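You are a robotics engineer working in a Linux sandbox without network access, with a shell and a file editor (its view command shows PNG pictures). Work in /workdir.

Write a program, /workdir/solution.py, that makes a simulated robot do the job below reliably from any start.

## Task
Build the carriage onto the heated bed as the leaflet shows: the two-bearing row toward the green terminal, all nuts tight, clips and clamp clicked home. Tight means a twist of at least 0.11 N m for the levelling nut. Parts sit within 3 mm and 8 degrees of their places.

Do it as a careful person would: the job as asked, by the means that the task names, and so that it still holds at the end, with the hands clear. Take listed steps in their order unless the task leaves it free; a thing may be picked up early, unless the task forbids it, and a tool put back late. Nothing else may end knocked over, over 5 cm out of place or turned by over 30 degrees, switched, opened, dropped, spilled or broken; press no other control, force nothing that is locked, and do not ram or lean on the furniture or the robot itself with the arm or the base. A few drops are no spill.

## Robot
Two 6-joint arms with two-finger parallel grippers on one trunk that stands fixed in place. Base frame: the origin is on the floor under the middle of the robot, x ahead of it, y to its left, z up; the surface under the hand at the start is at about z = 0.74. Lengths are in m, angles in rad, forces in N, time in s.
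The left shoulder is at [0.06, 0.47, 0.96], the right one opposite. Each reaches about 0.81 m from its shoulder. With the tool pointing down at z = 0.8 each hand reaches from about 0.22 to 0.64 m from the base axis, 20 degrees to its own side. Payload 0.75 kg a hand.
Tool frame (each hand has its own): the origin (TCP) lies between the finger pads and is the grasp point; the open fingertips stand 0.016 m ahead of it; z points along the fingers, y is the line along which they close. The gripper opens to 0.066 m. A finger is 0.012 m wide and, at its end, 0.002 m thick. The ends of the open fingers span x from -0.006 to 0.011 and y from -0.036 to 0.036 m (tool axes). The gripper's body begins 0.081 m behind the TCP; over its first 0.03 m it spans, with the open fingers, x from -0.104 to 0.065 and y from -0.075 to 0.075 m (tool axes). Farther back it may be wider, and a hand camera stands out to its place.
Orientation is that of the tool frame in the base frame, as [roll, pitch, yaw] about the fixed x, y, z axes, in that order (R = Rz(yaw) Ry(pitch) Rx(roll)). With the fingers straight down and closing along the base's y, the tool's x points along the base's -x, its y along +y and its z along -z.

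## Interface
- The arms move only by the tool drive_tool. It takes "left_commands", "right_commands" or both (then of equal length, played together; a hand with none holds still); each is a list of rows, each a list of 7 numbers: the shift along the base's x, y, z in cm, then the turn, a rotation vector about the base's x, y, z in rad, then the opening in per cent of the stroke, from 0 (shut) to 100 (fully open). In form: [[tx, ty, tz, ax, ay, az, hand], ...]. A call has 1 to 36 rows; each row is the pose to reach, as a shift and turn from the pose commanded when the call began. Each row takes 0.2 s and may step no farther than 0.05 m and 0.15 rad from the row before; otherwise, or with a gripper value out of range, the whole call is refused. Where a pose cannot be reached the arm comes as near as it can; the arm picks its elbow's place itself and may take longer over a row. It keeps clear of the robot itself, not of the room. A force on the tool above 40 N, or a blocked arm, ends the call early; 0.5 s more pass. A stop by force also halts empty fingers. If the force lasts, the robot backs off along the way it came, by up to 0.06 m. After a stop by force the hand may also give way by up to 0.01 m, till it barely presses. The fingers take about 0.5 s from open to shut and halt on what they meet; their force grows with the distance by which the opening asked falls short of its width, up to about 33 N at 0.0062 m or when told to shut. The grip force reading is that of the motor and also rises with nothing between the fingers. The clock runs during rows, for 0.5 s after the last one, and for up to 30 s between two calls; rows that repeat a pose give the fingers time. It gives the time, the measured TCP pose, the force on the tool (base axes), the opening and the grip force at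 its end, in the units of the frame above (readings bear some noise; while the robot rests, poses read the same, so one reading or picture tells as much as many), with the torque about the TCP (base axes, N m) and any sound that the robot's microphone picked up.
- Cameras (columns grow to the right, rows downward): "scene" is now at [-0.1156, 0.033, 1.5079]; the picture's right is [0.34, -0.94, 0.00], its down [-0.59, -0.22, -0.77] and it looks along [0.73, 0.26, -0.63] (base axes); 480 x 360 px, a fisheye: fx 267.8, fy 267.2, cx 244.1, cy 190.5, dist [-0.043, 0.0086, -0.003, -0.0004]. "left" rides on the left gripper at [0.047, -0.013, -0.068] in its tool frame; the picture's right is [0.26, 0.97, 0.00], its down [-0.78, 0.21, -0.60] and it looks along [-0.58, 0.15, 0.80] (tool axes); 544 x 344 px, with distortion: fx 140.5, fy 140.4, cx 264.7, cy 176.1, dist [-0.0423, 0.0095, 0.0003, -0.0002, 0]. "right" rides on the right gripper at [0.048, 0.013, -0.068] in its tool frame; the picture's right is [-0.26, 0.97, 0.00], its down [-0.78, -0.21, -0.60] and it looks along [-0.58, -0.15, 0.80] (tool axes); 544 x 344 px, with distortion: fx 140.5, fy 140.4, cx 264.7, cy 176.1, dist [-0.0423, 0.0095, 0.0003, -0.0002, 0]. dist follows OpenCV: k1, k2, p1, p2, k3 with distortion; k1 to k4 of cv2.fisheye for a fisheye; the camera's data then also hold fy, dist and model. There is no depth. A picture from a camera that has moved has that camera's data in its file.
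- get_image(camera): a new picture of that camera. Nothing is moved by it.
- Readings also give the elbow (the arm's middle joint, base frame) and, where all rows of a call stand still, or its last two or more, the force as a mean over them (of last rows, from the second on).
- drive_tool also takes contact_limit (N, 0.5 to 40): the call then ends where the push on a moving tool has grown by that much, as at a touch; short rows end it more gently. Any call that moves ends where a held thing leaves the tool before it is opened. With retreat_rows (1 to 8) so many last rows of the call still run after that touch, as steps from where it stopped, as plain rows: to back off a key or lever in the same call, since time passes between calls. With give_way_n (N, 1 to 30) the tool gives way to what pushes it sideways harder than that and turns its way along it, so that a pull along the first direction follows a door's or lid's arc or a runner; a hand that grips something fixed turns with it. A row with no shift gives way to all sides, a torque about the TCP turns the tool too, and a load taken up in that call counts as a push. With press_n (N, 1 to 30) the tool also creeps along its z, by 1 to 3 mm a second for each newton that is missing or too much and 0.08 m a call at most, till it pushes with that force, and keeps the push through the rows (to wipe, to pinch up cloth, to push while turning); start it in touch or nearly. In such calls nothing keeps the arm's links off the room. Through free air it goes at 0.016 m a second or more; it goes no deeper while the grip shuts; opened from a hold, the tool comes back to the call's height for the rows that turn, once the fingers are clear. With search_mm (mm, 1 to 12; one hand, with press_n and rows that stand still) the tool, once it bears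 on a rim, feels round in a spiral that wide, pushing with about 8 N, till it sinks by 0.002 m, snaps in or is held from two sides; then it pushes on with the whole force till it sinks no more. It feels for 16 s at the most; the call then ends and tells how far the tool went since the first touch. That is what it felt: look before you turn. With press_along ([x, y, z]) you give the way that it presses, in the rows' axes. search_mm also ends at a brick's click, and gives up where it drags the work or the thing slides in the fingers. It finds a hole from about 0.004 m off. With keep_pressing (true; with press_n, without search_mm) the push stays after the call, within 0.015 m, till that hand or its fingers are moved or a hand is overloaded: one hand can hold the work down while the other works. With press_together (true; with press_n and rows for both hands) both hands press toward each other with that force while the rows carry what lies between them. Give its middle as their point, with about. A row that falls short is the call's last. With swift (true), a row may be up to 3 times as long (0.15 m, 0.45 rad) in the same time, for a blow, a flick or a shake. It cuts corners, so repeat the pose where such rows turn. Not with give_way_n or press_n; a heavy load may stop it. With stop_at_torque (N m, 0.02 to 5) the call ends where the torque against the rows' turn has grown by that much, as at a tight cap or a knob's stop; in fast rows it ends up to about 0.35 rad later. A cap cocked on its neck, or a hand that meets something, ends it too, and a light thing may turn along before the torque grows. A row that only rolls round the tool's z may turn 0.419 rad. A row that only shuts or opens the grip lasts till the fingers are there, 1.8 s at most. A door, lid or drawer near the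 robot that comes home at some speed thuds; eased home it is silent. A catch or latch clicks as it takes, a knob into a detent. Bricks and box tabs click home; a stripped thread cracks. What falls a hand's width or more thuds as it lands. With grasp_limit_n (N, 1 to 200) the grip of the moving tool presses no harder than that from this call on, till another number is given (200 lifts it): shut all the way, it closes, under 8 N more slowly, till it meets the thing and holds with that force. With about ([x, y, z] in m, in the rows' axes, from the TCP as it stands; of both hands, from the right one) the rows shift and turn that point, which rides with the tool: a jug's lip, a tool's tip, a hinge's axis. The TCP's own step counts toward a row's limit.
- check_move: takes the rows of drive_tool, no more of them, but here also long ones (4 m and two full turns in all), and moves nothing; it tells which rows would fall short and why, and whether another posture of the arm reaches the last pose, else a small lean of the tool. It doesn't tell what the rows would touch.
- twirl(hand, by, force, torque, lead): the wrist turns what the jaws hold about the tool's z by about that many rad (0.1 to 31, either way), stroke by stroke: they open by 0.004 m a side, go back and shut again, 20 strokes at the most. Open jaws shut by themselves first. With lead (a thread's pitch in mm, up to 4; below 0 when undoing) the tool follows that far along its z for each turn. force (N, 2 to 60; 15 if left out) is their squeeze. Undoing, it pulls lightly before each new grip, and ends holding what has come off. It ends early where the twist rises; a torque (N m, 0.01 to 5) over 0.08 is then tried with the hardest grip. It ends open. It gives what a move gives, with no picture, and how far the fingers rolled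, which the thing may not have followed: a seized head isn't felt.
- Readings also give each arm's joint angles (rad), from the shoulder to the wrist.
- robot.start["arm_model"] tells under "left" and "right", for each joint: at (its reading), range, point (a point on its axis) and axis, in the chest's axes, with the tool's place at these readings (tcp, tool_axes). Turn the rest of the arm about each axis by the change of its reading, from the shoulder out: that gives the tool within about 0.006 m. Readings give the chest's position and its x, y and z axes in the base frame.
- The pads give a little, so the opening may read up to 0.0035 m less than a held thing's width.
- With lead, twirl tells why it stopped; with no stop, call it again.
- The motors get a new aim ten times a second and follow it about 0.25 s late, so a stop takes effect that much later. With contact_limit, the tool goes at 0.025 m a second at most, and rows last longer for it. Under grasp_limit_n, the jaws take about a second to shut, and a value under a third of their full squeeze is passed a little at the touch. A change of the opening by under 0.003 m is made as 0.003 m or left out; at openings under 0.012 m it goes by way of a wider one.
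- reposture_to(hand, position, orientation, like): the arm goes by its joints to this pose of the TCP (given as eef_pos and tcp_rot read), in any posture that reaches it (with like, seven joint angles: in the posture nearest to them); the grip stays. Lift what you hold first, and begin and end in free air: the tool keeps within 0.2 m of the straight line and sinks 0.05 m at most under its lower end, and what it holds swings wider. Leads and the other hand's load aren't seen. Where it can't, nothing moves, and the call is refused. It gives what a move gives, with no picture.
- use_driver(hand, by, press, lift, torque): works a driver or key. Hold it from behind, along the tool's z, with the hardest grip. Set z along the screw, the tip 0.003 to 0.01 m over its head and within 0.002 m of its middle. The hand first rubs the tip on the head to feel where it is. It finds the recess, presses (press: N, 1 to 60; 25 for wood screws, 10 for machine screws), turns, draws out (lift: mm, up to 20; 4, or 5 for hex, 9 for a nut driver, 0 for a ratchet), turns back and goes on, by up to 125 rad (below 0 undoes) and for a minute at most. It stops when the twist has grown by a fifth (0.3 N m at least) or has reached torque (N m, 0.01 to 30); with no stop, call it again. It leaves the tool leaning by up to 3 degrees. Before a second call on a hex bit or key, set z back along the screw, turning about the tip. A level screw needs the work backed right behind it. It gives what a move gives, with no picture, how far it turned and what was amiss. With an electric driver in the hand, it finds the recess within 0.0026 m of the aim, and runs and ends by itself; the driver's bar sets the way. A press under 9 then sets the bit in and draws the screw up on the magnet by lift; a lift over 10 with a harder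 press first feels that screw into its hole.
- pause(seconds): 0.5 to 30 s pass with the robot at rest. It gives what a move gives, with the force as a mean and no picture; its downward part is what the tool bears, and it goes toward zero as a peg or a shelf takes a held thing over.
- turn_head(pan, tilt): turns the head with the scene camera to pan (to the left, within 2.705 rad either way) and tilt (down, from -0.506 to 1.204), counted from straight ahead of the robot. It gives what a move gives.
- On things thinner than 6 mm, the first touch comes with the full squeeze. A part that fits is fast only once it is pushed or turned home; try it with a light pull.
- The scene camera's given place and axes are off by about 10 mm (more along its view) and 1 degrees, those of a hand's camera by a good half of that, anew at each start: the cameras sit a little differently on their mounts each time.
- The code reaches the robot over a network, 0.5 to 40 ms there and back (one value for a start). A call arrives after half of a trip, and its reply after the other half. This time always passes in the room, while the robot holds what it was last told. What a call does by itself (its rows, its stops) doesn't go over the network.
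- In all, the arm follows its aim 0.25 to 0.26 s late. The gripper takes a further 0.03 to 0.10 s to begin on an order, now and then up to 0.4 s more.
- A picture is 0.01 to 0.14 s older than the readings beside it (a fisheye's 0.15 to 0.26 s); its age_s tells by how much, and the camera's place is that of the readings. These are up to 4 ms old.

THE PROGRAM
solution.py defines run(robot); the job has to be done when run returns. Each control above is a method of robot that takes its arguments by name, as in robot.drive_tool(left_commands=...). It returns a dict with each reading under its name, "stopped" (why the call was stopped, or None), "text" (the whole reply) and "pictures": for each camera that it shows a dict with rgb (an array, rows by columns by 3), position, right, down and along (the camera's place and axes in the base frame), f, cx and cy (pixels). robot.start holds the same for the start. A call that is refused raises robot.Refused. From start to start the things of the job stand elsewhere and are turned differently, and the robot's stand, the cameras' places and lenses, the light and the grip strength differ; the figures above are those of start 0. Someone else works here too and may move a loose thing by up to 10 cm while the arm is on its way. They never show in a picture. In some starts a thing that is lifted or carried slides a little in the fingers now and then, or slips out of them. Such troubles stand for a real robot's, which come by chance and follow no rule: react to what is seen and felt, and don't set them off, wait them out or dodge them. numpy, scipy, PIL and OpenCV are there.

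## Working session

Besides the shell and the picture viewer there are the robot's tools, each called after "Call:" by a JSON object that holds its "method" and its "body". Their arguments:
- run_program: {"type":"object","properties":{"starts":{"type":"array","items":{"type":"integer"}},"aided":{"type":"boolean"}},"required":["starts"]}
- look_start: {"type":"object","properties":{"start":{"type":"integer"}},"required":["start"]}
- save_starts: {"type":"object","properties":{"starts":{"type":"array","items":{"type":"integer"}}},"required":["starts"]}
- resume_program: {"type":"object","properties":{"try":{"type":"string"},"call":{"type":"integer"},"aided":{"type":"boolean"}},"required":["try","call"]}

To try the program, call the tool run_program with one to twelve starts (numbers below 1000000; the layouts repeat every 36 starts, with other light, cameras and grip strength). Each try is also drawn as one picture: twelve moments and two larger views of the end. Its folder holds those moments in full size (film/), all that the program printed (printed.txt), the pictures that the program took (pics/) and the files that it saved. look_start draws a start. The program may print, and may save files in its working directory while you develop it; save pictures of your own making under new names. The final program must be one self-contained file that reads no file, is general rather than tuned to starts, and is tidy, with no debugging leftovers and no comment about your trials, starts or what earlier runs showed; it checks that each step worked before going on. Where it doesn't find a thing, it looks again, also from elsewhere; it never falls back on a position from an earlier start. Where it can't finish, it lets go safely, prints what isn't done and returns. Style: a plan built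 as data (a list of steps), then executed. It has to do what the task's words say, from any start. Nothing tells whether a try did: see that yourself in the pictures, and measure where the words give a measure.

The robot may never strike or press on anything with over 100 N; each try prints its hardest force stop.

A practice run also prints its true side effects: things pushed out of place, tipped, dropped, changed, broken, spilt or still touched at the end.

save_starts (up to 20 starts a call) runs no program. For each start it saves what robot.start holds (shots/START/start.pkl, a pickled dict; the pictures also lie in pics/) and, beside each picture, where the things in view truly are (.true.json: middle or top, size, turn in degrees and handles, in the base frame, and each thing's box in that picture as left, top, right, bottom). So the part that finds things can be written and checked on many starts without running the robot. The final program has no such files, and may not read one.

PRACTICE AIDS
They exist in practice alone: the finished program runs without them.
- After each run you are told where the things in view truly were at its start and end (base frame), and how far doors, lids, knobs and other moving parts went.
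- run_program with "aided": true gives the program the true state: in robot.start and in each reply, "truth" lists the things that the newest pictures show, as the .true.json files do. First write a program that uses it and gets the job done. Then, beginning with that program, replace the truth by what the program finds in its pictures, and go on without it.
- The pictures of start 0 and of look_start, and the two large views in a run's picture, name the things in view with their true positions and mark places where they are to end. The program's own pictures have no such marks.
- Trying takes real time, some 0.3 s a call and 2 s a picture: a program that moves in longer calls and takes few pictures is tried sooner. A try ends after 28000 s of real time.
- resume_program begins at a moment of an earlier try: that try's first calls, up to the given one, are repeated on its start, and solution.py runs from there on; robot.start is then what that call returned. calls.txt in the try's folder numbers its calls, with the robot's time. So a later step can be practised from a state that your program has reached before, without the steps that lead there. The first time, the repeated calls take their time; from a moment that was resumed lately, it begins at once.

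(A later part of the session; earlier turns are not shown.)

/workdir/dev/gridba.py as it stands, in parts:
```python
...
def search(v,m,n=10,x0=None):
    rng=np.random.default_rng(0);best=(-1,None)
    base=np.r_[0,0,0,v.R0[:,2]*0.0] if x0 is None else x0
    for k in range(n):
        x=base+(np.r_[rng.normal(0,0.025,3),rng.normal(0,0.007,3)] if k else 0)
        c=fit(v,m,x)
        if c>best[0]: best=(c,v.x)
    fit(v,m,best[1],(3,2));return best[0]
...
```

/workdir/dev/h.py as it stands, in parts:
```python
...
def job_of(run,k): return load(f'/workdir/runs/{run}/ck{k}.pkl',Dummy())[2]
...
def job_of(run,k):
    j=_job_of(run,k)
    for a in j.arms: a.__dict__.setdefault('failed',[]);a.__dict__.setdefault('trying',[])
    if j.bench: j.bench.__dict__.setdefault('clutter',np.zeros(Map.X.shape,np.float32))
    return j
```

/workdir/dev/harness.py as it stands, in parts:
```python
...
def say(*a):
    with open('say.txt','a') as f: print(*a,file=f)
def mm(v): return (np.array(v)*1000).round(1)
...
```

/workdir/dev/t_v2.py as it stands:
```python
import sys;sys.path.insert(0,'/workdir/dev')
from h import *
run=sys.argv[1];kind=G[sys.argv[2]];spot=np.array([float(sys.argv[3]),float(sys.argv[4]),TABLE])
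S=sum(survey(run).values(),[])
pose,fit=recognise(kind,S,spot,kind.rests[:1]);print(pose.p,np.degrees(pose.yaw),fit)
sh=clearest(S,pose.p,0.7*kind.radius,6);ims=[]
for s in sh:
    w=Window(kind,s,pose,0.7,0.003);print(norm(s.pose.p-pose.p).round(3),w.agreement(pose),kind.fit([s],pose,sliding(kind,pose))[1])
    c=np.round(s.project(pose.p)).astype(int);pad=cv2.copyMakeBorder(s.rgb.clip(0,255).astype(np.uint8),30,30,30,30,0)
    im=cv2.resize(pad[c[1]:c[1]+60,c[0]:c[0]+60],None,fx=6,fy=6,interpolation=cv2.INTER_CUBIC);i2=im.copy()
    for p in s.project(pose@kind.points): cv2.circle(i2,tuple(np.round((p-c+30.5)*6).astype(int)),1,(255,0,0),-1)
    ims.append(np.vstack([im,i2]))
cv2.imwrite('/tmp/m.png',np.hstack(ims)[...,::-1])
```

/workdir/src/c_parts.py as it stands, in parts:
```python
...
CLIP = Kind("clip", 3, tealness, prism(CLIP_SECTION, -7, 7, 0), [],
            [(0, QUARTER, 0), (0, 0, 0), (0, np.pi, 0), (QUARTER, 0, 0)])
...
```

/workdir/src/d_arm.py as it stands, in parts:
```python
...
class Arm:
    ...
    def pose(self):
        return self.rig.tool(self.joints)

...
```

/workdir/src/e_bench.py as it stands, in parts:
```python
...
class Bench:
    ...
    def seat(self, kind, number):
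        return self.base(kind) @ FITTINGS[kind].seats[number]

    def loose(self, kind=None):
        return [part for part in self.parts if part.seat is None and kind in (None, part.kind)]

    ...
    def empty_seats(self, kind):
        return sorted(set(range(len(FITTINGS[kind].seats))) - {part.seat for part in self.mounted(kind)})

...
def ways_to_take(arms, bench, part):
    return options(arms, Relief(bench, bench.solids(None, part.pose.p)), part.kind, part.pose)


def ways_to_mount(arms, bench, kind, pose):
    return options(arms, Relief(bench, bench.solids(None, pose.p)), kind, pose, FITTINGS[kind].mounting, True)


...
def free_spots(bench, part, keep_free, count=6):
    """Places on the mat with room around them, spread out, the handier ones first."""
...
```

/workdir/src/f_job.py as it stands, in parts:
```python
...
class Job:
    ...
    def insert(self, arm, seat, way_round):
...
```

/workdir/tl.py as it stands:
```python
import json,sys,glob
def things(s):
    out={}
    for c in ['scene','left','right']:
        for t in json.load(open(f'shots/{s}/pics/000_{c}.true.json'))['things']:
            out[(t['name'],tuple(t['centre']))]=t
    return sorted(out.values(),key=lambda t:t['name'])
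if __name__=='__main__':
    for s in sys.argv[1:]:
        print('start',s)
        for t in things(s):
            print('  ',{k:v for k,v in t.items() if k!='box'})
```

```bash
cd /workdir; grep -n "take spacer\|hover\|TROUBLE\|stock spacer\|close spacer" runs/046_start15/say.txt | cut -c1-200 | head -30; echo; grep -n "take clip\|take nut\|TROUBLE" runs/046_start24/say.txt | cut -c1-150 | head -24; echo;  grep -n "take nut\|TROUBLE\|stock nut" runs/046_start28/say.txt | cut -c1-200 | head -14
```

```text
13:stock spacer 4 [(0.97, 685.4, -157.9, 'T[-365  171    0]'), (0.96, 393.3, 262.4, 'T[-2 -1  0]'), (0.95, 380.8, 186.5, 'T[-3 -2  0]'), (0.95, 323.3, 15.2, 'T[-3 -2  0]'), (0.94, 284.3, 207.1, 'T[-2 
18:[88] take spacer left [323.3  15.2 749. ] 0.9 leans 0.0 0.0
19:  [91] hover 0.97 [ 0.5 -0.   0. ] T[-4 -2  0]
23:  [104] hover 0.98 [-0.3 -0.2  0. ] T[-3 -2  0]t90
36:[139] take spacer left [393.3 262.4 749. ] 0.09 leans -0.2 -0.2
37:  [142] hover 0.97 [-0.1  0.2  0. ] T[-2 -2  0]
47:[160] take spacer left [330.6 148.5 749. ] 0.09 leans -0.2 -0.2
48:  [163] hover 0.96 [ 0.7 -0.4  0. ] T[-3 -2  0]
58:[178] take spacer left [380.8 186.5 749. ] 0.09 leans -0.2 -0.2
59:  [181] hover 0.96 [-0.7  0.2  0. ] T[-2 -2  0]
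70:[199] take spacer right [ 685.4 -157.9  749. ] 0.66 leans -0.6 -0.6
71:  [202] hover 0.24 [-6.3  6.1  0. ] T[-224  220    4]
72:TROUBLE [202] put on spacer 4: a spacer is no longer where it was
86:stock spacer 1 [(0.94, 686.1, -158.3, 'T[-371  225    4]'), (0.94, 284.2, 206.8, 'T[-2 -2  0]'), (0.89, 685.2, -211.4, 'T[-370  278    4]'), (0.63, 533.6, -322.2, 'T[-219  389    4]')]
89:[287] take spacer right [ 686.1 -158.3  749. ] 0.69 leans -0.6 -0.6
91:  [290] hover 0.21 [-4.2  7.5  0. ] T[-227  219    4]
92:TROUBLE [290] put on spacer 4: a spacer is no longer where it was
106:stock spacer 1 [(0.95, 685.8, -158.4, 'T[-371  225    4]'), (0.94, 284.2, 206.9, 'T[-2 -2  0]'), (0.88, 684.7, -211.3, 'T[-370  278    4]'), (0.62, 533.6, -322.5, 'T[-219  389    4]')]
109:[375] take spacer right [ 685.8 -158.4  749. ] 0.67 leans -0.6 -0.6
110:  [378] hover 0.05 [1.2 3.  0. ] T[-232  223    4]
111:TROUBLE [378] put on spacer 4: a spacer is no longer where it was
125:stock spacer 1 [(0.95, 686.4, -157.9, 'T[-371  225    4]'), (0.94, 284.0, 206.9, 'T[-2 -2  0]'), (0.93, 686.2, -212.7, 'T[-371  280    4]'), (0.64, 533.7, -322.0, 'T[-219  389    4]')]
128:[463] take spacer right [ 686.4 -157.9  749. ] 0.71 leans -0.6 -0.6
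130:  [466] hover 0.11 [-1.6  0.4  0. ] T[-230  225    4]
131:TROUBLE [466] put on spacer 4: a spacer is no longer where it was
145:stock spacer 1 [(0.95, 686.5, -158.3, 'T[-371  225    4]'), (0.95, 284.2, 207.0, 'T[-2 -2  0]'), (0.89, 685.5, -211.3, 'T[-371  278    4]'), (0.64, 533.7, -322.0, 'T[-219  389    4]')]
148:[551] take spacer right [ 686.5 -158.3  749. ] 0.71 leans -0.6 -0.6
149:  [554] hover 0.28 [-6.6  6.1  0. ] T[-225  220    4]
150:TROUBLE [554] put on spacer 4: a spacer is no longer where it was

18:[83] take nut left [419.  -12.9 748.5] 0.94 leans -0.2 -0.2
59:TROUBLE [180] put on spacer 2: the bed is no longer where it was
126:[356] take nut left [380.2 179.1 748.5] 0.09 leans -0.2 -0.2
135:[377] take nut right [ 455.  -215.3  748.5] 0.09 leans -0.2 -0.2
144:[398] take nut right [623.1 -86.2 748.5] 0.39 leans -0.6 -0.6
155:[419] take nut right [ 627.8 -215.3  748.5] 0.94 leans 0.2 0.2
310:[720] take clip left [489.7 262.5 747. ] 0.69 leans 0.85 -0.72
325:[743] take clip left [437.  336.3 747. ] 1.97 leans 0.0 0.0
329:[754] take clip left [439.6 170.8 747. ] 0.72 leans 0.85 -0.72
347:[785] take clip right [ 605.3 -149.4  747. ] 6.09 leans 0.4 0.4
351:[796] take clip right [ 590.4 -160.   747. ] 5.99 leans 0.2 0.2
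355:[807] take clip right [ 588.7 -161.7  747. ] 5.99 leans 0.2 0.2
359:[818] take clip right [ 591.  -157.5  747. ] 6.0 leans 0.2 0.2
363:[829] take clip right [ 589.5 -158.8  747. ] 5.99 leans 0.2 0.2
367:[840] take clip right [ 590.5 -159.   747. ] 6.0 leans 0.2 0.2
371:[851] take clip right [ 590.8 -157.8  747. ] 6.0 leans 0.2 0.2
375:[862] take clip right [ 591.4 -161.3  747. ] 6.0 leans 0.2 0.2
381:TROUBLE [875] click home clip 3: no clip came to lie so that it could be mounted
396:[946] take clip right [ 590.4 -160.1  747. ] 5.95 leans 0.2 0.2
401:[958] take clip right [ 578.5 -159.9  747. ] 5.94 leans 0.2 0.2
405:[969] take clip right [ 581.3 -159.3  747. ] 5.94 leans 0.2 0.2
409:[980] take clip right [ 581.2 -159.4  747. ] 5.94 leans 0.2 0.2
413:[991] take clip right [ 581.4 -160.4  747. ] 5.94 leans 0.2 0.2
417:[1002] take clip right [ 580.7 -160.   747. ] 5.94 leans 0.2 0.2

9:stock nut 4 [(0.99, 551.3, -128.8, 'T[-2 -1 -1]'), (0.99, 359.2, -85.3, 'T[-2 -1 -1]'), (0.99, 285.6, -117.7, 'T[-3 -1 -1]'), (0.99, 328.2, -222.0, 'T[-2 -1 -1]')]
18:[98] take nut right [359.2 -85.3 748.5] 0.9 leans 0.0 0.0
22:[109] take nut right [ 285.6 -117.7  748.5] 0.9 leans 0.0 0.0
32:TROUBLE [138] draw the bed within reach: a spacer is no longer where it was
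39:stock nut 4 [(0.99, 551.4, -129.0, 'T[-2 -1 -1]'), (0.99, 278.9, -160.3, 'T[-2 -1 -1]'), (0.99, 328.1, -222.2, 'T[-2 -1 -1]'), (0.99, 359.4, -148.7, 'T[-2 -1 -1]')]
132:[395] take nut right [ 278.9 -160.3  748.5] 0.09 leans -0.2 -0.2
141:[411] take nut right [ 551.4 -129.   748.5] 0.09 leans -0.2 -0.2
158:TROUBLE [442] put on nut 2: stopped in row 10 (right hand): the held thing left the tool; the commanded pose is now the measured one
165:stock nut 3 [(0.99, 328.1, -222.1, 'T[-2 -1 -1]'), (0.99, 359.4, -148.8, 'T[-2 -1 -1]'), (0.84, 282.4, -116.3, 'T[-4 -1 -1]t180')]
170:[525] take nut right [ 328.1 -222.1  748.5] 0.09 leans -0.2 -0.2
182:[547] take nut right [ 359.4 -148.8  748.5] 0.09 leans -0.2 -0.2
191:TROUBLE [563] put on nut 4: no way was found to move a nut
200:stock nut 1 [(0.85, 282.4, -116.2, 'T[-4 -1 -1]t180')]
206:TROUBLE [661] put on nut 4: no way was found to move a nut
```

```bash
cd /workdir && sed -n 1,17p runs/046_start15/say.txt | cut -c1-250; python3 dev/t_v2.py 046_start15 SPACER 0.6854 -0.158
```

```text
== 0 look over the table call 0 t 0 real 0
mat [ 0.2986 -0.298   0.74  ] 0.0012023086965772863 0.9752475247524752
board rack [0.74] 0.74 [ 395.5 -210.7  744.5] 
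board plate [0.91] 0.91 [522.3 229.5 757.2] T[-2 -3  5]
board bed [0.78] 0.78 [515.9 -13.  743. ] T[-3 -2 17]
stock rack 0.95
stock rack 0.93
stock rack 0.9
stock nut 4 [(1.0, 389.5, -318.6, 'T[-4 -2 -1]'), (1.0, 616.1, -318.2, 'T[-3 -3 -1]'), (1.0, 508.4, -234.3, 'T[-3 -2 -1]'), (0.99, 523.3, -325.7, 'T[-3 -2 -1]')]
stock close nut 1.0 [ 389.6 -318.4  748.5] T[-4 -3 -1]
stock close nut 1.0 [ 616.4 -318.5  748.5] T[-3 -3 -1]
stock close nut 1.0 [ 523.1 -325.6  748.5] T[-3 -2 -1]
stock spacer 4 [(0.97, 685.4, -157.9, 'T[-365  171    0]'), (0.96, 393.3, 262.4, 'T[-2 -1  0]'), (0.95, 380.8, 186.5, 'T[-3 -2  0]'), (0.95, 323.3, 15.2, 'T[-3 -2  0]'), (0.94, 284.3, 207.1, 'T[-2 -2  0]')]
stock clip 3 [(0.98, 576.4, -226.8, 'T[-3 -2  0]t90'), (0.98, 334.1, -147.3, 'T[-3 -2  0]t90'), (0.98, 542.8, -180.1, 'T[-3 -2  0]t90'), (0.68, 566.9, -175.1, 'T[-27  -7   0]t90')]
stock clamp 1 [(0.99, 382.0, -41.3, ''), (0.99, 382.0, -41.3, '')]
== 1 draw the bed within reach call 86 t 124 real 229
haul [390.   0. 743.] -90.0 [-0.25, -0.25]
[ 0.6854 -0.1579  0.749 ] 0.0 0.9671932538289376
0.241 0.9671932538289376 0.966369867763159
```

View /workdir/runs/046_start15/film.png

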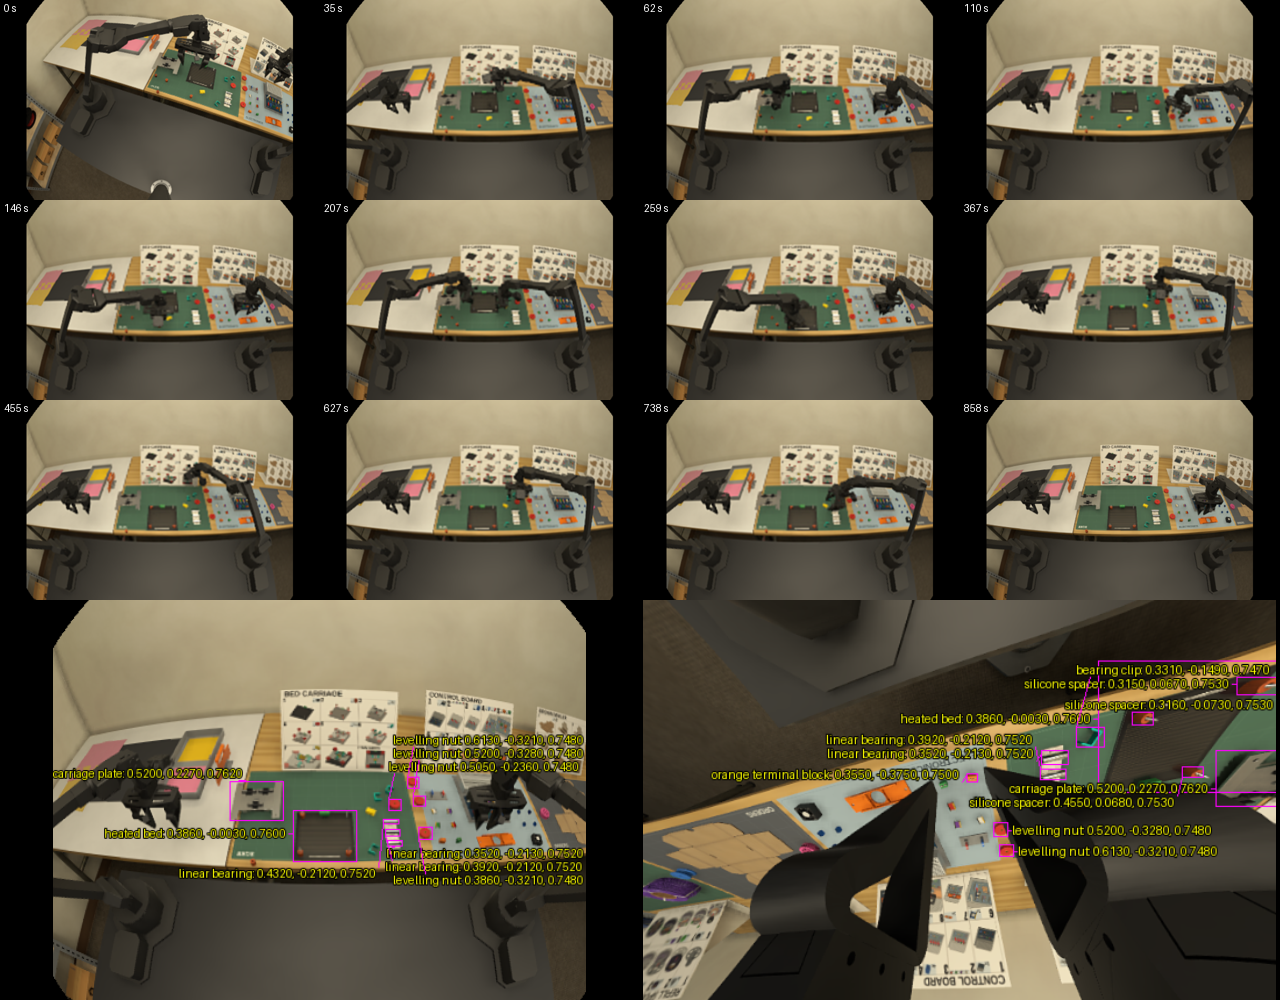

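```bash
cd /workdir && cat dev/t_plan.py | head -40; cat > /tmp/p.py <<'EOF'
import sys;sys.path.insert(0,'/workdir/dev')
from h import *
job=job_of('046_start24',20);b=job.bench
for p in b.parts: print(p.kind.name,mm(p.pose.p),round(np.degrees(p.pose.yaw)),p.seat)
print('bed',mm(b.bed.p),np.degrees(b.bed.yaw),'rack',mm(b.rack.p),'rest',mm(b.rest.p),'mat',b.mat.p)
part=b.loose(CLIP)[0];seat=b.empty_seats(CLIP)[0]
picks=ways_to_take(job.arms,b,part);places=ways_to_mount(job.arms,b,CLIP,b.seat(CLIP,seat))
print('picks',[(k[0].side[0],k[1],round(v[0],2)) for k,v in picks.items()])
print('places',[(k[0].side[0],k[1],round(v[0],2)) for k,v in places.items()])
print([mm(s)[:2] for s in free_spots(b,part,[])])
EOF
python3 /tmp/p.py
```

```text
import sys,os;sys.path.insert(0,'/workdir/dev');sys.path.insert(0,'/workdir');os.chdir('/workdir')
from m import *
from tl import things
import time,builtins
def say(*a): print(*a) if os.environ.get("V") else None
import m;m.say=say
class R: pass
def world(st):
    r=R();r.start=pickle.load(open(f'shots/{st}/start.pkl','rb'));r.n=0
    arms=[Arm(r,s) for s in('right','left')]
    mat=find_mat(Shot(r.start['pictures']['scene']));b=Bench(mat);T=things(st);rng=np.random.default_rng(st)
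    for t in T:
        x,y,_=t['centre'];a=np.radians(t['yaw']);n=t['name']
        if 'bed' in n:b.bed=flat(x,y,a,BED.top)
        if 'plate' in n:b.plate=Part(PLATE,flat(x,y,a,PLATE.top));b.rest=b.plate.pose;b.parts.append(b.plate)
        for k,o in((SPACER,0),(NUT,0),(CLIP,np.pi),(CLAMP,0)):
            if n.endswith(k.name): b.parts.append(Part(k,flat(x,y,a+o)@k.rests[0]))
    B=[t for t in T if 'linear' in t['name']];b.rack=flat(*np.mean([t['centre'] for t in B],0)[:2],np.radians(B[0]['yaw']),RACK.top)
    b.parts+=[Part(BEARING,b.rack@s) for s in RACK_SEATS]
    for k in(SPACER,CLAMP,CLIP):
        while len(b.loose(k))<k.count:
            p=b.mat@[rng.uniform(0.02,0.3),rng.uniform(0.02,0.56),0]
            if at(room_around(b.solids()),p)>0.035: b.parts.append(Part(k,flat(*p[:2],rng.uniform(0,6.3))@k.rests[0]))
    return arms,b
def lean(T): return round(float(np.arccos(min(1,-T.R[2,2]))*np.sign(-T.R[2,0])),1)
def d(mv): return f'{mv.arm.side[0]}{mv.cost:.1f}({lean(mv.pick)},{lean(mv.place)})'
def do(part,mv): part.moves+=1;part.pose=mv.place@mv.pick.inv()@part.pose
if __name__=='__main__':
  for st in map(int,sys.argv[1:]):
    arms,b=world(st);t0=time.time();out=[str(st)]
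    try:
        h=plan_haul(arms,b);g=h.path[-1];out.append(f'bed->{g.p[0]:.2f},{g.p[1]:.2f},d{np.degrees(wrap(g.yaw-b.bed.yaw)):.0f} r{screw_reach(g).max():.3f} {time.time()-t0:.0f}s')
        for part in in_the_way(b,h.path):
            mv=plan_set_down(arms,b,part,ways_to_take(arms,b,part),keep_free=reserved(h.path))
            if mv.arm is None: raise Trouble('clear '+part.kind.name)
            do(part,mv);out.append(f'c{mv.cost-DETOUR:.1f}')
        b.bed=g
        for k in(SPACER,PLATE,NUT,BEARING,CLIP,CLAMP):
            n=0;out.append('|'+k.name[:4])
            while b.empty_seats(k):
plate [401.   22.8 765. ] -11 0
spacer [345.1 104.5 752. ] -11 3
bearing [395.4  -6.7 776.5] -11 2
bearing [377.   57.8 776.5] -11 0
bearing [436.   46.7 776.5] -11 1
nut [482.7  78.7 774.7] -11 2
nut [345.1 104.5 774.6] -11 3
nut [456.9 -58.9 774.7] -11 1
nut [319.3 -33.1 774.7] -11 0
spacer [456.9 -58.9 752. ] -11 1
spacer [319.3 -33.1 752. ] -11 0
spacer [482.7  78.7 752. ] -11 2
clip [395.4  -6.7 777. ] -11 2
clip [436.   46.7 777. ] -11 1
clip [ 605.3 -149.4  747. ] 19 None
clamp [509.  329.8 746. ] -120 None
bed [401.   22.8 743. ] -10.624436249878643 rack [ 469.8 -128.5  744.5] rest [622.5 296.4 757.2] mat [ 0.3489 -0.1972  0.74  ]
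picks [('r', 12, 0.08), ('r', 14, 0.35), ('r', 29, 0.26), ('r', 31, 0.2), ('r', 33, 0.39)]
places [('l', 0, 0.14), ('l', 1, 0.27), ('l', 2, 0.07), ('r', 3, 0.68), ('l', 3, 0.46), ('l', 4, 0.1), ('r', 4, 0.28), ('r', 5, 0.7), ('l', 5, 0.71), ('r', 6, 0.23), ('l', 6, 0.25), ('r', 7, 0.99), ('l', 7, 1.02), ('r', 8, 0.69), ('l', 8, 0.72)]
[array([490., 160.]), array([ 590., -160.]), array([430., 170.]), array([540., -50.]), array([510., 220.]), array([ 590., -100.])]
```

```bash
cd /workdir && sed -n 141,206p runs/046_start28/say.txt | cut -c1-170 | grep -v "rack\|stock seat"; grep -h "stock nut" runs/04*/say.txt | grep -o "T\[[^]]*\]t[0-9]*" | sort | uniq -c
```

```text
[411] take nut right [ 551.4 -129.   748.5] 0.09 leans -0.2 -0.2
  [414] hover 0.99 [0.1 0.4 0. ] T[-2 -1 -1]
  [415] down r miss [ 0.2 -0.3  0.1] 0.1 F [0.6 0.4 3.4] w 0.0544
  [422] base plate 1.2 [16 17] 0.69 [-0.5  0.5  0. ] 0.52 T[-3 -1  5]
  [423] hold nut 0.97 [-2.4 -1.2 -2. ] w 0.0374 T[ 0  0 -4]t3
  [426] tap [0. 0.] h 13.9 xy [2.  0.3] F 11.6 G[5 1 9] t4 y135
  [427] tap [-2.2 -0.5] h 12.5 xy [-0.8  0. ] F 13.5 G[2 1 8] t5 y135
  [428] tap [-2.  -2.1] h 14.0 xy [ 0.5 -2.3] F 13.4 G[ 4 -1  9] t5 y135
  [429] tap [-2.6  1.7] h 13.3 xy [-0.   1.4] F 11.6 G[3 2 8] t6 y135
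  [430] tap [-4.4  0.2] h 6.1 xy [-2.5 -0.5] F 4.8 G[0 0 1] t6 y135
  [431] low h 5.2 F 8.2 G[0 0 1] t5 y135
  [433] tap [-5.  -0.5] h 5.2 xy [-3.2 -1. ] F 5.1 G[0 0 1] t4 y135
  [434] low h 4.1 F 8.5 G[0 0 0] t0 y135
  [436] tap [-5.6 -0.8] h 12.1 xy [-4.1 -1. ] F 12.2 G[0 1 8] t0 y135
  [437] tap [-4.4 -1.4] h 4.2 xy [-4.8 -2.4] F 2.4 G[0 0 0] t0 y135
  [438] low h 4.2 F 7.6 G[0 0 0] t0 y135
   ! 442 stopped in row 10 (right hand): the held thing left the tool; the commanded pose is now the measured one None True
TROUBLE [442] put on nut 2: stopped in row 10 (right hand): the held thing left the tool; the commanded pose is now the measured one
board plate [0.75] 0.75 [384.8   1.  764.8] T[-2 -1  5]
stock nut 3 [(0.99, 328.1, -222.1, 'T[-2 -1 -1]'), (0.99, 359.4, -148.8, 'T[-2 -1 -1]'), (0.84, 282.4, -116.3, 'T[-4 -1 -1]t180')]
stock close nut 0.96 [ 280.6 -116.1  748.5] T[-3 -1 -1]t180
stock clip 3 [(0.97, 279.6, 182.3, 'T[-3 -1  0]t90'), (0.97, 272.4, 122.2, 'T[-2 -1  0]t90'), (0.89, 642.5, -206.3, 'T[-373  327    0]t90'), (0.6, 667.9, -203.7, 'T[-398 
stock close clip 0.93 [ 642.8 -206.5  747. ] T[-2  0  0]t90
stock clamp 1 [(0.99, 470.1, -139.6, 'T[-3 -1  0]t90'), (0.99, 469.9, -139.9, 'T[-3 -1  0]t90')]
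[525] take nut right [ 328.1 -222.1  748.5] 0.09 leans -0.2 -0.2
  [528] hover 0.99 [ 0.1 -0.1  0. ] T[-2 -1 -1]
  [529] down r miss [ 0.6 -0.   1.1] 0.4 F [0.3 1.2 2. ] w 0.054
  [536] base plate 1.2 [14 25] 0.71 [ 0.3 -0.1  0. ] 0.21 T[-2 -1  5]
  [537] hold nut 0.99 [-1.  -0.3  0.4] w 0.0382 T[-2 -1  0]
  [540] tap [0. 0.] h 7.7 xy [-0.5  0.1] F 5.7 G[1 0 8] t1 y87
  [541] tap [ 0.8 -0.4] h 9.5 xy [ 1.8 -2.2] F 9.1 G[ 3 -2  9] t1 y87
  [542] tap [0.1 1.5] h 9.1 xy [0.6 0.7] F 7.2 G[2 0 9] t1 y87
  [543] tap [-1.7  0. ] h 4.2 xy [-2.2 -0.7] F 1.1 G[ 0 -1  4] t1 y87
  [544] low h -0.1 F 1.5 G[1 0 0] t0 y87
  [547] seated nut 0.99 [-2.  -0.7  0. ] G[1 0 0] t0 y86
== 9 put on nut 3 call 547 t 870 real 1172
[547] take nut right [ 359.4 -148.8  748.5] 0.09 leans -0.2 -0.2
  [550] hover 0.99 [-0.3 -0.3  0. ] T[-2 -1 -1]
  [551] down r miss [-0.8 -0.1  0. ] 0.3 F [1.2 1.5 2.6] w 0.054
  [555] base plate 0 [19 14] 0.89 [-0.9 -0.   0. ] 0.02 T[-2 -1  5]
  [556] hold nut 0.98 [0.2 0.6 0.4] w 0.0382 T[-2 -2 -1]t1
  [559] tap [0. 0.] h 2.3 xy [-0.9 -0.6] F -1.2 G[0 0 2] t1 y5
  [560] low h 0.5 F 3.8 G[0 0 0] t0 y5
  [563] seated nut 0.99 [-0.7 -1.1  0. ] G[0 0 0] t0 y5
== 10 put on nut 4 call 563 t 892 real 1202
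TROUBLE [563] put on nut 4: no way was found to move a nut
board plate [0.75] 0.75 [384.    0.4 764.8] T[-2  0  5]
stock nut 1 [(0.85, 282.4, -116.2, 'T[-4 -1 -1]t180')]
stock close nut 0.96 [ 280.7 -116.3  748.5] T[-3 -1 -1]t180
stock clip 3 [(0.97, 272.4, 121.9, 'T[-2 -1  0]t90'), (0.97, 279.4, 182.0, 'T[-2 -1  0]t90'), (0.64, 667.8, -211.6, 'T[-398  333    0]t90'), (0.61, 253.3, 179.1, 'T[24  2
stock clamp 1 [(0.99, 469.8, -140.0, 'T[-3 -1  0]t90')]
stock clip 1 [(0.97, 272.4, 122.0, 'T[-2 -1  0]t90'), (0.94, 642.5, -206.7, 'T[-2  0  0]t90'), (0.67, 292.0, 118.0, 'T[-22   3   0]t90'), (0.6, 262.8, 167.6, 'T[14 13 -8]
stock close clip 0.94 [ 642.9 -206.8  747. ] T[-2  0  0]t90
TROUBLE [661] put on nut 4: no way was found to move a nut
      5 T[-4 -1 -1]t180
```

```bash
cd /workdir && for s in 7 9 25 27 18 22 24 8; do echo "--- $s"; grep -n -B4 "TROUBLE" runs/046_start$s/say.txt | cut -c1-150 | grep -v "^--" | head -32; done | grep -v "take clip right\|set down r\|== " | head -110
```

```text
--- 7
202-  [450] turned 39.1 twist 0.20 0.0372 G[-1  0 -5] t0 y106 -91.0
203-  [451] turned 39.3 twist 0.54 0.0374 G[ 0  0 -5] t0 y102 -92.0
204-  [452] turned 39.4 twist 0.04 0.0348 G[ 1  1 -5] t0 y100 -93.0
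205-  [453] turned 39.8 twist 0.09 0.0273 G[ 0  1 -5] t0 y97 -95.0
206:TROUBLE [453] tighten nut 3: a nut slipped from the fingers
207-   ! 454 stopped in row 1 (right hand): the held thing left the tool; the commanded pose is now the measured one None True
208:TROUBLE [454] look over the table: stopped in row 1 (right hand): the held thing left the tool; the commanded pose is now the measured one
226-  [539] turned 40.9 twist 0.60 0.0377 G[ 0  0 -5] t0 y35 -112.0
227-  [540] turned 41.1 twist 0.28 0.0374 G[ 0  0 -5] t0 y32 -112.0
229-  [549] base plate 2.4 [38 36] 0.17 [-2.7 10.   0. ] -1.24 T[26  5  5]
230:TROUBLE [549] tighten nut 2: the plate is no longer where it was
244-  [630] down r miss [-0.5  0.4 -1.3] 0.3 F [1.3 0.7 3.2] w 0.0551
245-  [637] base plate 2.4 [17 18] 0.76 [0.2 0.6 0. ] 0.8 T[ 5 -2  5]
246-  [639] down l miss [ 0.8 -0.8  0.1] 0.3 F [ 1.  -1.2  2.3] w 0.0546
247-   ! 642 stopped in row 19 (right hand): the held thing left the tool; the commanded pose is now the measured one None True
248:TROUBLE [642] draw the bed within reach: stopped in row 19 (right hand): the held thing left the tool; the commanded pose is now the measured one
441-  [1074] tap [-1.8  6.6] h 6.2 xy [-1.5  4.7] F 7.3 G[-1  5  7] t179 y-105
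442-  [1075] tap [5.5 0.4] h 6.3 xy [ 4.8 -0.8] F 7.4 G[ 6 -1  7] t179 y-105
443-  [1076] tap [-6.4  1.3] h 6.3 xy [-6.  -0.5] F 7.4 G[-5  0  7] t179 y-105
444-  [1077] tap [ 2.6 -4.6] h 6.5 xy [ 3.5 -6.2] F 5.7 G[ 4 -6  7] t179 y-105
445:TROUBLE [1077] click home the belt clamp: a clamp did not go onto its seat
498-  [1230] tap [-0.3  6.8] h 7.0 xy [0.8 6. ] F 9.6 G[3 5 4] t87 y74
499-  [1231] tap [ 4.7 -1. ] h 6.4 xy [ 5.4 -2.7] F 8.5 G[ 7 -4  3] t87 y74
500-  [1232] tap [-1.7 -4.8] h 6.7 xy [-4.2 -8. ] F 8.2 G[-2 -9  4] t87 y74
501-  [1233] tap [-4.7  4.4] h 7.2 xy [-3.8  3.5] F 8.3 G[-2  3  4] t87 y74
502:TROUBLE [1233] click home the belt clamp: a clamp did not go onto its seat
--- 9
140-  [330] tap [-1.4 -1.9] h 9.7 xy [-2.3 -2. ] F 3.1 G[-1  1  8] t2 y42
141-  [331] tap [-0.3 -1.4] h 5.2 xy [-1.5 -3.2] F -0.6 G[0 0 4] t2 y42
142-  [332] low h 0.3 F 1.1 G[ 0 -1  0] t0 y42
143-  [335] seated nut 0.99 [-1.9 -3.6  0. ] G[0 0 0] t0 y42
144:TROUBLE [335] put on nut 4: a nut does not sit on its seat
360-  [799] tap [-0.6  0.5] h 6.3 xy [-0.4  1.6] F 1.6 G[-1 -1  8] t26 y-95
361-  [800] tap [-0.9  0.8] h 6.6 xy [-0.4  1.2] F 2.4 G[-1 -2  8] t26 y-95
362-  [801] tap [-1.   1.3] h 7.0 xy [-0.5  0.4] F 1.8 G[-2 -2  9] t26 y-95
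363-  [802] tap [-1.   1.5] h 6.6 xy [-0.5  1.2] F 2.1 G[-1 -2  8] t26 y-95
364:TROUBLE [802] click home clip 2: a clip did not go onto its seat
--- 25
19-  [88] down l miss [ 0.4  0.2 -0.3] 0.2 F [-0.5 -0.4  2.2] w 0.0389
20-  [93] set down l miss [ 0.5  0.3 -0.8] 0.2 F [-0.3  0.1  2.6] w 0.0224
22-  [100] hover 0.0 [0. 0. 0.] T[-37  16   0]t90
23:TROUBLE [100] draw the bed within reach: a clip is no longer where it was
94-  [304] down r miss [-1.2 -1.8 -3. ] 0.2 F [-2.4 -6.   3.1] w 0.0303
95-  [305] down r miss [1.9 1.2 2. ] 0.1 F [ -5.4 -14.3   3.3] w 0.0303
96-  [306] down r miss [-0.6  0.6 -0.4] 0.3 F [ -6.3 -15.3   2.2] w 0.0303
97-  [315] base bed 2.4 [17 18] 0.29 [0.3 0.4 0. ] -0.13 T[-1  1 17]
98:TROUBLE [315] put on spacer 4: the bed is no longer where it was
131-  [434] hover 1.0 [-0.1 -0.   0. ] T[-1  1  5]
132-  [435] down l miss [ 1.2  0.8 -0.8] 0.2 F [ 0.3 -0.4  2.4] w 0.0146
133-  [436] touch l miss [0.6 1.  0.1] 0.5 F [-1.3  0.3  9.1] w 0.0151
134-   ! 438 stopped in row 5 (left hand): the held thing left the tool; the commanded pose is now the measured one None True
135:TROUBLE [438] put on the plate: stopped in row 5 (left hand): the held thing left the tool; the commanded pose is now the measured one
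--- 27
15-haul [350. -20. 743.] -96.0 [-0.25, -0.45]
16-[80] take spacer left [349.6 -24.1 749. ] 0.9 leans 0.0 0.0
17-  [83] hover 0.0 [0. 0. 0.] T[-14 -85   0]
18:TROUBLE [83] draw the bed within reach: a spacer is no longer where it was
133-  [355] tap [1. 4.] h 12.3 xy [-1.3  4.5] F 0.5 G[ 1  1 14] t1 y-95
134-  [356] low h 4.6 F 0.3 G[1 0 7] t1 y-95
135-  [357] low h 2.9 F 7.3 G[1 0 5] t0 y-95
136-  [360] seated plate 0.94 [ 1.   5.5 -0.2] G[1 0 5] t0 y-95
137:TROUBLE [360] put on the plate: a plate does not sit on its seat
--- 18
119-[290] take nut right [ 485.5 -219.2  748.5] 0.09 leans -0.2 -0.2
120-  [293] hover 0.99 [0.  0.4 0. ] T[ 0  0 -1]
121-  [294] down r miss [-0.1  0.1  0. ] 0.4 F [1.4 0.3 3. ] w 0.0541
122-  [295] bad grip r miss [4.3 1.9 3.8] 1.2 F [-9.9 -4.9  1.9] w 0.0
123:TROUBLE [295] put on nut 3: the grip on a nut failed
--- 22
288-  [602] down r miss [0.1 0.1 0.4] 0.3 F [ 1.7 -0.3  3.2] w 0.06
289-  [609] base plate 1.2 [25  9] 0.72 [ 0.1 -0.2  0. ] 0.27 T[-1  2  5]
290-  [612] tap [0. 0.] h 0.3 xy [ 0.8 -0.8] F 2.5 G[ 0 -1  1] t90 y-5
291-   ! 614 stopped in row 4 (right hand): the held thing left the tool; the commanded pose is now the measured one None True
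292:TROUBLE [614] lay in bearing 3: stopped in row 4 (right hand): the held thing left the tool; the commanded pose is now the measured one
--- 24
55-[167] take spacer left [402.6 238.  749. ] 0.09 leans -0.2 -0.2
56-  [170] hover 0.97 [-0.1  0.2  0. ] T[-1 -3  0]
57-  [171] down l miss [ 0.  -0.  -0.1] 0.2 F [-2.   0.5  2.2] w 0.0304
58-  [180] base bed 2.4 [45 30] 0.16 [0.5 0.2 0. ] -0.06 T[-2 -4 17]
59:TROUBLE [180] put on spacer 2: the bed is no longer where it was
377-  [866] down r miss [2.8 2.1 4.5] 1.2 F [-13.   -8.5   2.2] w 0.0445
378-  [867] down r miss [-1.6 -1.2 -3.2] 0.8 F [1.5 0.9 2.4] w 0.0445
379-  [868] down r miss [-0.2  0.2  0.2] 0.1 F [-0.2  0.4  2.5] w 0.0445
381:TROUBLE [875] click home clip 3: no clip came to lie so that it could be mounted
426-  [1027] hover 0.98 [0.4 0.8 0. ] T[-3 -5  0]t90
427-  [1028] down r miss [-0.   0.5  0.7] 0.2 F [1.6 0.6 2.7] w 0.0442
429:TROUBLE [1035] click home clip 3: no clip came to lie so that it could be mounted
473-  [1186] hover 0.99 [ 1.4 -0.6  0. ] T[-3 -5  0]t90
474-  [1187] down r miss [-0.1  0.5 -0.2] 0.1 F [1.4 0.2 2.5] w 0.0442
476:TROUBLE [1194] click home clip 3: no clip came to lie so that it could be mounted
524-  [1349] hover 0.98 [-0.5  0.1  0. ] T[-3 -4  0]t90
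525-  [1350] down r miss [ 1.7 -0.   0.7] 0.5 F [-1.9 -2.9  2.5] w 0.0445
527:TROUBLE [1357] click home clip 3: no clip came to lie so that it could be mounted
571-  [1508] hover 0.99 [0.1 0.3 0. ] T[-3 -5  0]t90
572-  [1509] down r miss [ 0.6  0.5 -0.2] 0.2 F [1.  0.1 2.5] w 0.0442
574:TROUBLE [1516] click home clip 3: no clip came to lie so that it could be mounted
--- 8
110-  [268] seated plate 0.75 [-0.2 -0.2 -0.4] G[-1  0  5] t0 y-86
112-[270] take nut right [ 432.9 -222.6  748.5] 0.09 leans -0.2 -0.2
113-  [273] hover 0.0 [0. 0. 0.] T[  6 -60  -1]
114:TROUBLE [273] put on nut 1: a nut is no longer where it was
```

```bash
cd /workdir && grep -n "inspect\|take clamp\|stock.*clamp\|hold clamp" runs/046_start7/say.txt | cut -c1-190; sed -n 196,205p runs/046_start7/say.txt | cut -c1-120; sed -n 216,229p runs/046_start7/say.txt | cut -c1-120; grep -h inspect runs/04[4-6]*/say.txt | cut -c1-120
```

```text
13:stock clamp 1 [(0.99, 354.8, 211.9, 'T[ 3 -1  0]t90'), (0.99, 354.7, 212.2, 'T[ 3 -1  0]t90')]
219:stock clamp 1 [(0.98, 354.6, 212.1, 'T[ 3 -1  0]t90')]
241:stock clamp 1 [(0.99, 354.6, 212.1, 'T[ 3 -1  0]t90'), (0.98, 354.4, 212.2, 'T[ 4 -1  0]t90')]
259:stock clamp 1 [(0.99, 354.5, 212.3, 'T[ 3 -1  0]t90'), (0.99, 354.3, 212.6, 'T[ 4 -2  0]t90'), (0.99, 354.6, 212.5, 'T[ 3 -1  0]t90'), (0.98, 354.5, 212.5, 'T[ 3 -1  0]t90')]
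403:inspect [[0.9888, 0.995], [0.9931, 0.9914]] [-179, 1]
404:[996] take clamp left [354.5 212.3 746. ] 2.78 leans -0.0 -0.0
408:[1007] take clamp left [349.5 190.6 746. ] 1.88 leans -0.72 0.85
412:[1019] take clamp left [349.5 190.6 749. ] 0.4 leans -0.2 -0.2
416:  [1031] hold clamp 0.96 [-0.3 -0.6 -0.1] w 0.0291 T[5 0 0]t179
426:  [1049] hold clamp 0.97 [-0.2 -0.  -0. ] w 0.0291 T[5 0 1]t180
436:  [1067] hold clamp 0.97 [ 0.  0. -0.] w 0.0291 T[5 0 0]t179
459:stock clamp 1 [(0.85, 349.3, 191.2, '')]
460:inspect [[0.8198, 0.9221], [0.8332, 0.9019]] [None, None]
461:[1162] take clamp left [349.3 191.2 746. ] 2.82 leans -0.0 -0.0
465:[1173] take clamp left [350.7 190.  746. ] 1.92 leans -0.72 0.85
469:[1185] take clamp left [350.1 190.2 749. ] 0.44 leans -0.0 0.0
473:  [1197] hold clamp 0.95 [-1.9  0.9 -0.1] w 0.0294 T[ 7 -2 -3]t90
483:  [1210] hold clamp 0.95 [ 0.  -0.   0.1] w 0.0294 T[ 6 -2 -3]t89
493:  [1223] hold clamp 0.95 [-0.3  0.4  0.4] w 0.0294 T[ 7 -3 -4]t88
516:stock clamp 1 [(0.99, 356.7, 188.0, 'T[ 4 -1  0]t90'), (0.98, 356.5, 187.9, 'T[ 4 -1  0]t90'), (0.98, 357.0, 187.7, 'T[ 4 -1  0]t90')]
517:inspect [[0.9904, 0.985], [0.9951, 0.9939]] [0, 180]
518:[1318] take clamp left [356.7 188.  746. ] 3.09 leans -0.0 -0.0
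522:[1329] take clamp left [360.2 190.3 746. ] 2.28 leans -0.72 0.85
526:  [1341] hold clamp 0.98 [0.1 0.1 0.1] w 0.0294 T[ 5 -1  0]t1
542:stock seat clamp 0 0.96 [-0.1 -0.7 -1. ]
  [444] turned 37.0 twist 0.06 0.0382 G[-1 -1 -4] t0 y-140 -89.0
  [445] turned 37.4 twist 0.09 0.0382 G[ 0  0 -5] t0 y-163 -89.0
  [446] turned 37.8 twist 0.18 0.0382 G[ 0  0 -5] t0 y174 -89.0
  [447] turned 38.2 twist 0.17 0.0382 G[ 0  0 -5] t0 y151 -89.0
  [448] turned 38.6 twist 0.18 0.0382 G[ 1  0 -5] t0 y129 -90.0
  [449] turned 39.0 twist 0.41 0.0372 G[-1  0 -5] t0 y115 -91.0
  [450] turned 39.1 twist 0.20 0.0372 G[-1  0 -5] t0 y106 -91.0
  [451] turned 39.3 twist 0.54 0.0374 G[ 0  0 -5] t0 y102 -92.0
  [452] turned 39.4 twist 0.04 0.0348 G[ 1  1 -5] t0 y100 -93.0
  [453] turned 39.8 twist 0.09 0.0273 G[ 0  1 -5] t0 y97 -95.0
stock rack 0.88
stock rack 0.9
stock clip 3 [(0.98, 379.9, -140.6, 'T[5 0 0]t90'), (0.98, 403.1, 269.8, 'T[ 3 -1  0]t90'), (0.98, 430.1, -149.5, 'T[5 0
stock clamp 1 [(0.98, 354.6, 212.1, 'T[ 3 -1  0]t90')]
  [530] base plate 0 [11 19] 0.79 [0.2 0.  0. ] -0.09 T[ 4 -1  5]
  [533] down r miss [-0.7 -0.8 -1.3] 0.2 F [ 1.4 -0.2  2.6] w 0.0559
  [534] stroke 0 fit 0.98 r miss [-0.3 -0.5 -1.3] 0.2 F [ 1.8  1.  -0.1] w 0.0559
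  [536] turned 40.2 twist 0.58 0.0377 G[ 0  0 -5] t0 y75 -106.0
  [537] turned 40.4 twist 0.16 0.0377 G[ 1  0 -5] t0 y66 -112.0
  [538] turned 40.8 twist 0.22 0.0377 G[ 1  0 -5] t0 y43 -112.0
  [539] turned 40.9 twist 0.60 0.0377 G[ 0  0 -5] t0 y35 -112.0
  [540] turned 41.1 twist 0.28 0.0374 G[ 0  0 -5] t0 y32 -112.0
== 13 tighten nut 2 call 542 t 838 real 1192
  [549] base plate 2.4 [38 36] 0.17 [-2.7 10.   0. ] -1.24 T[26  5  5]
inspect [[0.9917, 0.9869], [0.9956, 0.9939]] [-180, 0]
inspect [[0.9872, 0.9505], [0.9902, 0.9521]] [-179, 1]
inspect [[0.9896, 0.9851], [0.9899, 0.9788]] [0, 180]
inspect [[0.9862, 0.9862], [0.9905, 0.9923]] [-180, 0]
inspect [[0.9821, 0.9942], [0.9917, 0.994]] [-179, 1]
inspect [[0.9856, 0.9854], [0.9908, 0.9893]] [-179, 1]
inspect [[0.9907, 0.9949], [0.9818, 0.9906]] [-1, 179]
inspect [[0.9808, 0.989], [0.9878, 0.9936]] [-178, 2]
inspect [[0.9875, 0.9865], [0.994, 0.9951]] [-180, 0]
inspect [[0.9841, 0.9742], [0.9874, 0.9831]] [-180, 0]
inspect [[0.992, 0.9868], [0.9894, 0.984]] [1, -179]
inspect [[0.9906, 0.9823], [0.9875, 0.9746]] [0, 180]
inspect [[0.962, 0.9914], [0.9694, 0.9911]] [179, -1]
inspect [[0.9914, 0.9803], [0.9906, 0.9692]] [0, 180]
inspect [[0.9814, 0.9855], [0.9866, 0.9879]] [179, -1]
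inspect [[0.9796, 0.9924], [0.9788, 0.9873]] [1, -179]
inspect [[0.9796, 0.964], [0.9857, 0.9669]] [180, 0]
inspect [[0.9904, 0.9885], [0.9815, 0.9847]] [-1, 179]
inspect [[0.9833, 0.9883], [0.9907, 0.9915]] [179, -1]
inspect [[0.9888, 0.995], [0.9931, 0.9914]] [-179, 1]
inspect [[0.8198, 0.9221], [0.8332, 0.9019]] [None, None]
inspect [[0.9904, 0.985], [0.9951, 0.9939]] [0, 180]
inspect [[0.9828, 0.9735], [0.9842, 0.979]] [-179, 1]
inspect [[0.9937, 0.9933], [0.9961, 0.9839]] [0, 180]
```

```bash
cd /workdir && cat > /tmp/tw.py <<'EOF'
import glob,re,numpy as np
free=[];seqs=[]
for f in sorted(glob.glob('/workdir/runs/04[3-6]*/say.txt')):
    cur=[]
    for l in open(f):
        m=re.search(r'turned ([\d.]+) twist (-?[\d.]+) ([\d.]+) (G\[[^]]*\])? ?\S* ?\S* ?(\S*)',l)
        if m: cur.append((float(m[1]),float(m[2]),float(m[3]),m[5]))
        elif l.startswith(('==','TROUBLE')) and cur: seqs.append((f[14:25],cur));cur=[]
for n,c in seqs:
    free+=[t for a,t,w,y in c if a<36]
print('free',np.percentile(free,[0,50,90,99,100]),len(free))
print('end angles',np.percentile([c[-1][0] for n,c in seqs],[0,5,50,95,100]))
import collections
for n,c in seqs[::3]:
    print(n,' '.join(f'{t:.2f}' for a,t,w,y in c[-5:]),'|',c[-1][0],c[-1][2],c[-5][3],c[-1][3])
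EOF
python3 /tmp/tw.py
```

```text
free [-0.02  0.09  0.14  0.18  0.2 ] 1084
end angles [38.5  38.5  38.8  39.78 44.8 ]
044_start1/ 0.13 0.29 0.22 0.39 0.31 | 38.6 0.0379 -89.0 -90.0
044_start1/ 0.15 0.12 0.18 0.33 0.43 | 38.8 0.0377 -93.0 -93.0
044_start13 0.08 0.22 0.24 0.32 0.36 | 39.0 0.0376 -92.0 -92.0
044_start2/ 0.14 0.16 0.16 0.33 0.46 | 38.8 0.0382 -87.0 -88.0
044_start3/ 0.07 0.18 0.25 0.29 0.35 | 39.3 0.0378 -90.0 -91.0
044_start3/ 0.08 0.09 0.17 0.30 0.45 | 39.1 0.0381 -92.0 -92.0
044_start5/ 0.11 0.20 0.24 0.33 0.37 | 38.6 0.0378 -91.0 -91.0
044_start8/ 0.14 0.21 0.10 0.38 0.46 | 38.9 0.0376 -85.0 -85.0
045_start10 0.10 0.10 0.21 0.31 0.27 | 38.5 0.0382 173.0 173.0
045_start10 0.04 0.07 0.15 0.28 0.37 | 39.5 0.0386 170.0 169.0
045_start12 0.24 0.32 0.23 0.37 0.51 | 39.2 0.0386 -3.0 -3.0
045_start14 0.13 0.07 0.19 0.30 0.34 | 38.5 0.0385 -80.0 -80.0
045_start16 0.21 0.18 0.26 0.39 0.38 | 38.8 0.0374 -97.0 -97.0
045_start16 0.10 0.19 0.22 0.29 0.39 | 38.6 0.0378 -100.0 -100.0
045_start17 0.21 0.26 0.22 0.32 0.43 | 38.8 0.0378 -88.0 -89.0
045_start19 0.13 0.19 0.26 0.32 0.37 | 39.0 0.0384 -90.0 -91.0
045_start2/ 0.15 0.15 0.20 0.29 0.30 | 38.5 0.0376 -86.0 -86.0
045_start2/ 0.08 0.12 0.11 0.39 0.45 | 38.7 0.0376 -86.0 -86.0
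045_start21 0.12 0.13 0.18 0.38 0.34 | 38.7 0.0376 -94.0 -94.0
045_start22 0.12 0.19 0.16 0.33 0.40 | 38.7 0.0381 -95.0 -96.0
045_start30 0.15 0.14 0.20 0.27 0.33 | 38.5 0.0383 96.0 96.0
045_start30 0.11 0.10 0.22 0.34 0.41 | 39.7 0.0383 95.0 95.0
046_start18 0.10 0.12 0.17 0.31 0.49 | 38.7 0.0377 -91.0 -91.0
046_start22 0.15 0.21 0.09 0.47 0.37 | 38.9 0.0387 -95.0 -95.0
046_start23 0.37 0.24 0.12 0.30 0.48 | 39.6 0.0378 -98.0 -98.0
046_start23 0.15 0.36 0.17 0.47 0.55 | 39.3 0.0378 -100.0 -108.0
046_start24 0.11 0.10 0.14 0.33 0.47 | 38.8 0.0385 -11.0 -11.0
046_start25 0.17 0.17 0.21 0.30 0.39 | 38.5 0.0389 -90.0 -90.0
046_start26 0.15 0.19 0.25 0.34 0.38 | 39.4 0.0378 -89.0 -90.0
046_start26 0.18 0.22 0.26 0.38 0.47 | 39.0 0.038 -93.0 -93.0
046_start27 0.15 0.07 0.13 0.29 0.29 | 39.2 0.0378 -96.0 -96.0
046_start7/ 0.41 0.20 0.54 0.04 0.09 | 39.8 0.0273 -91.0 -95.0
046_start7/ 0.16 0.24 0.16 0.32 0.58 | 38.9 0.0377 -105.0 -106.0
046_start8/ 0.13 0.16 0.16 0.32 0.47 | 38.7 0.0388 -87.0 -87.0
046_start9/ 0.14 0.15 0.24 0.28 0.33 | 38.5 0.0381 -94.0 -94.0
```

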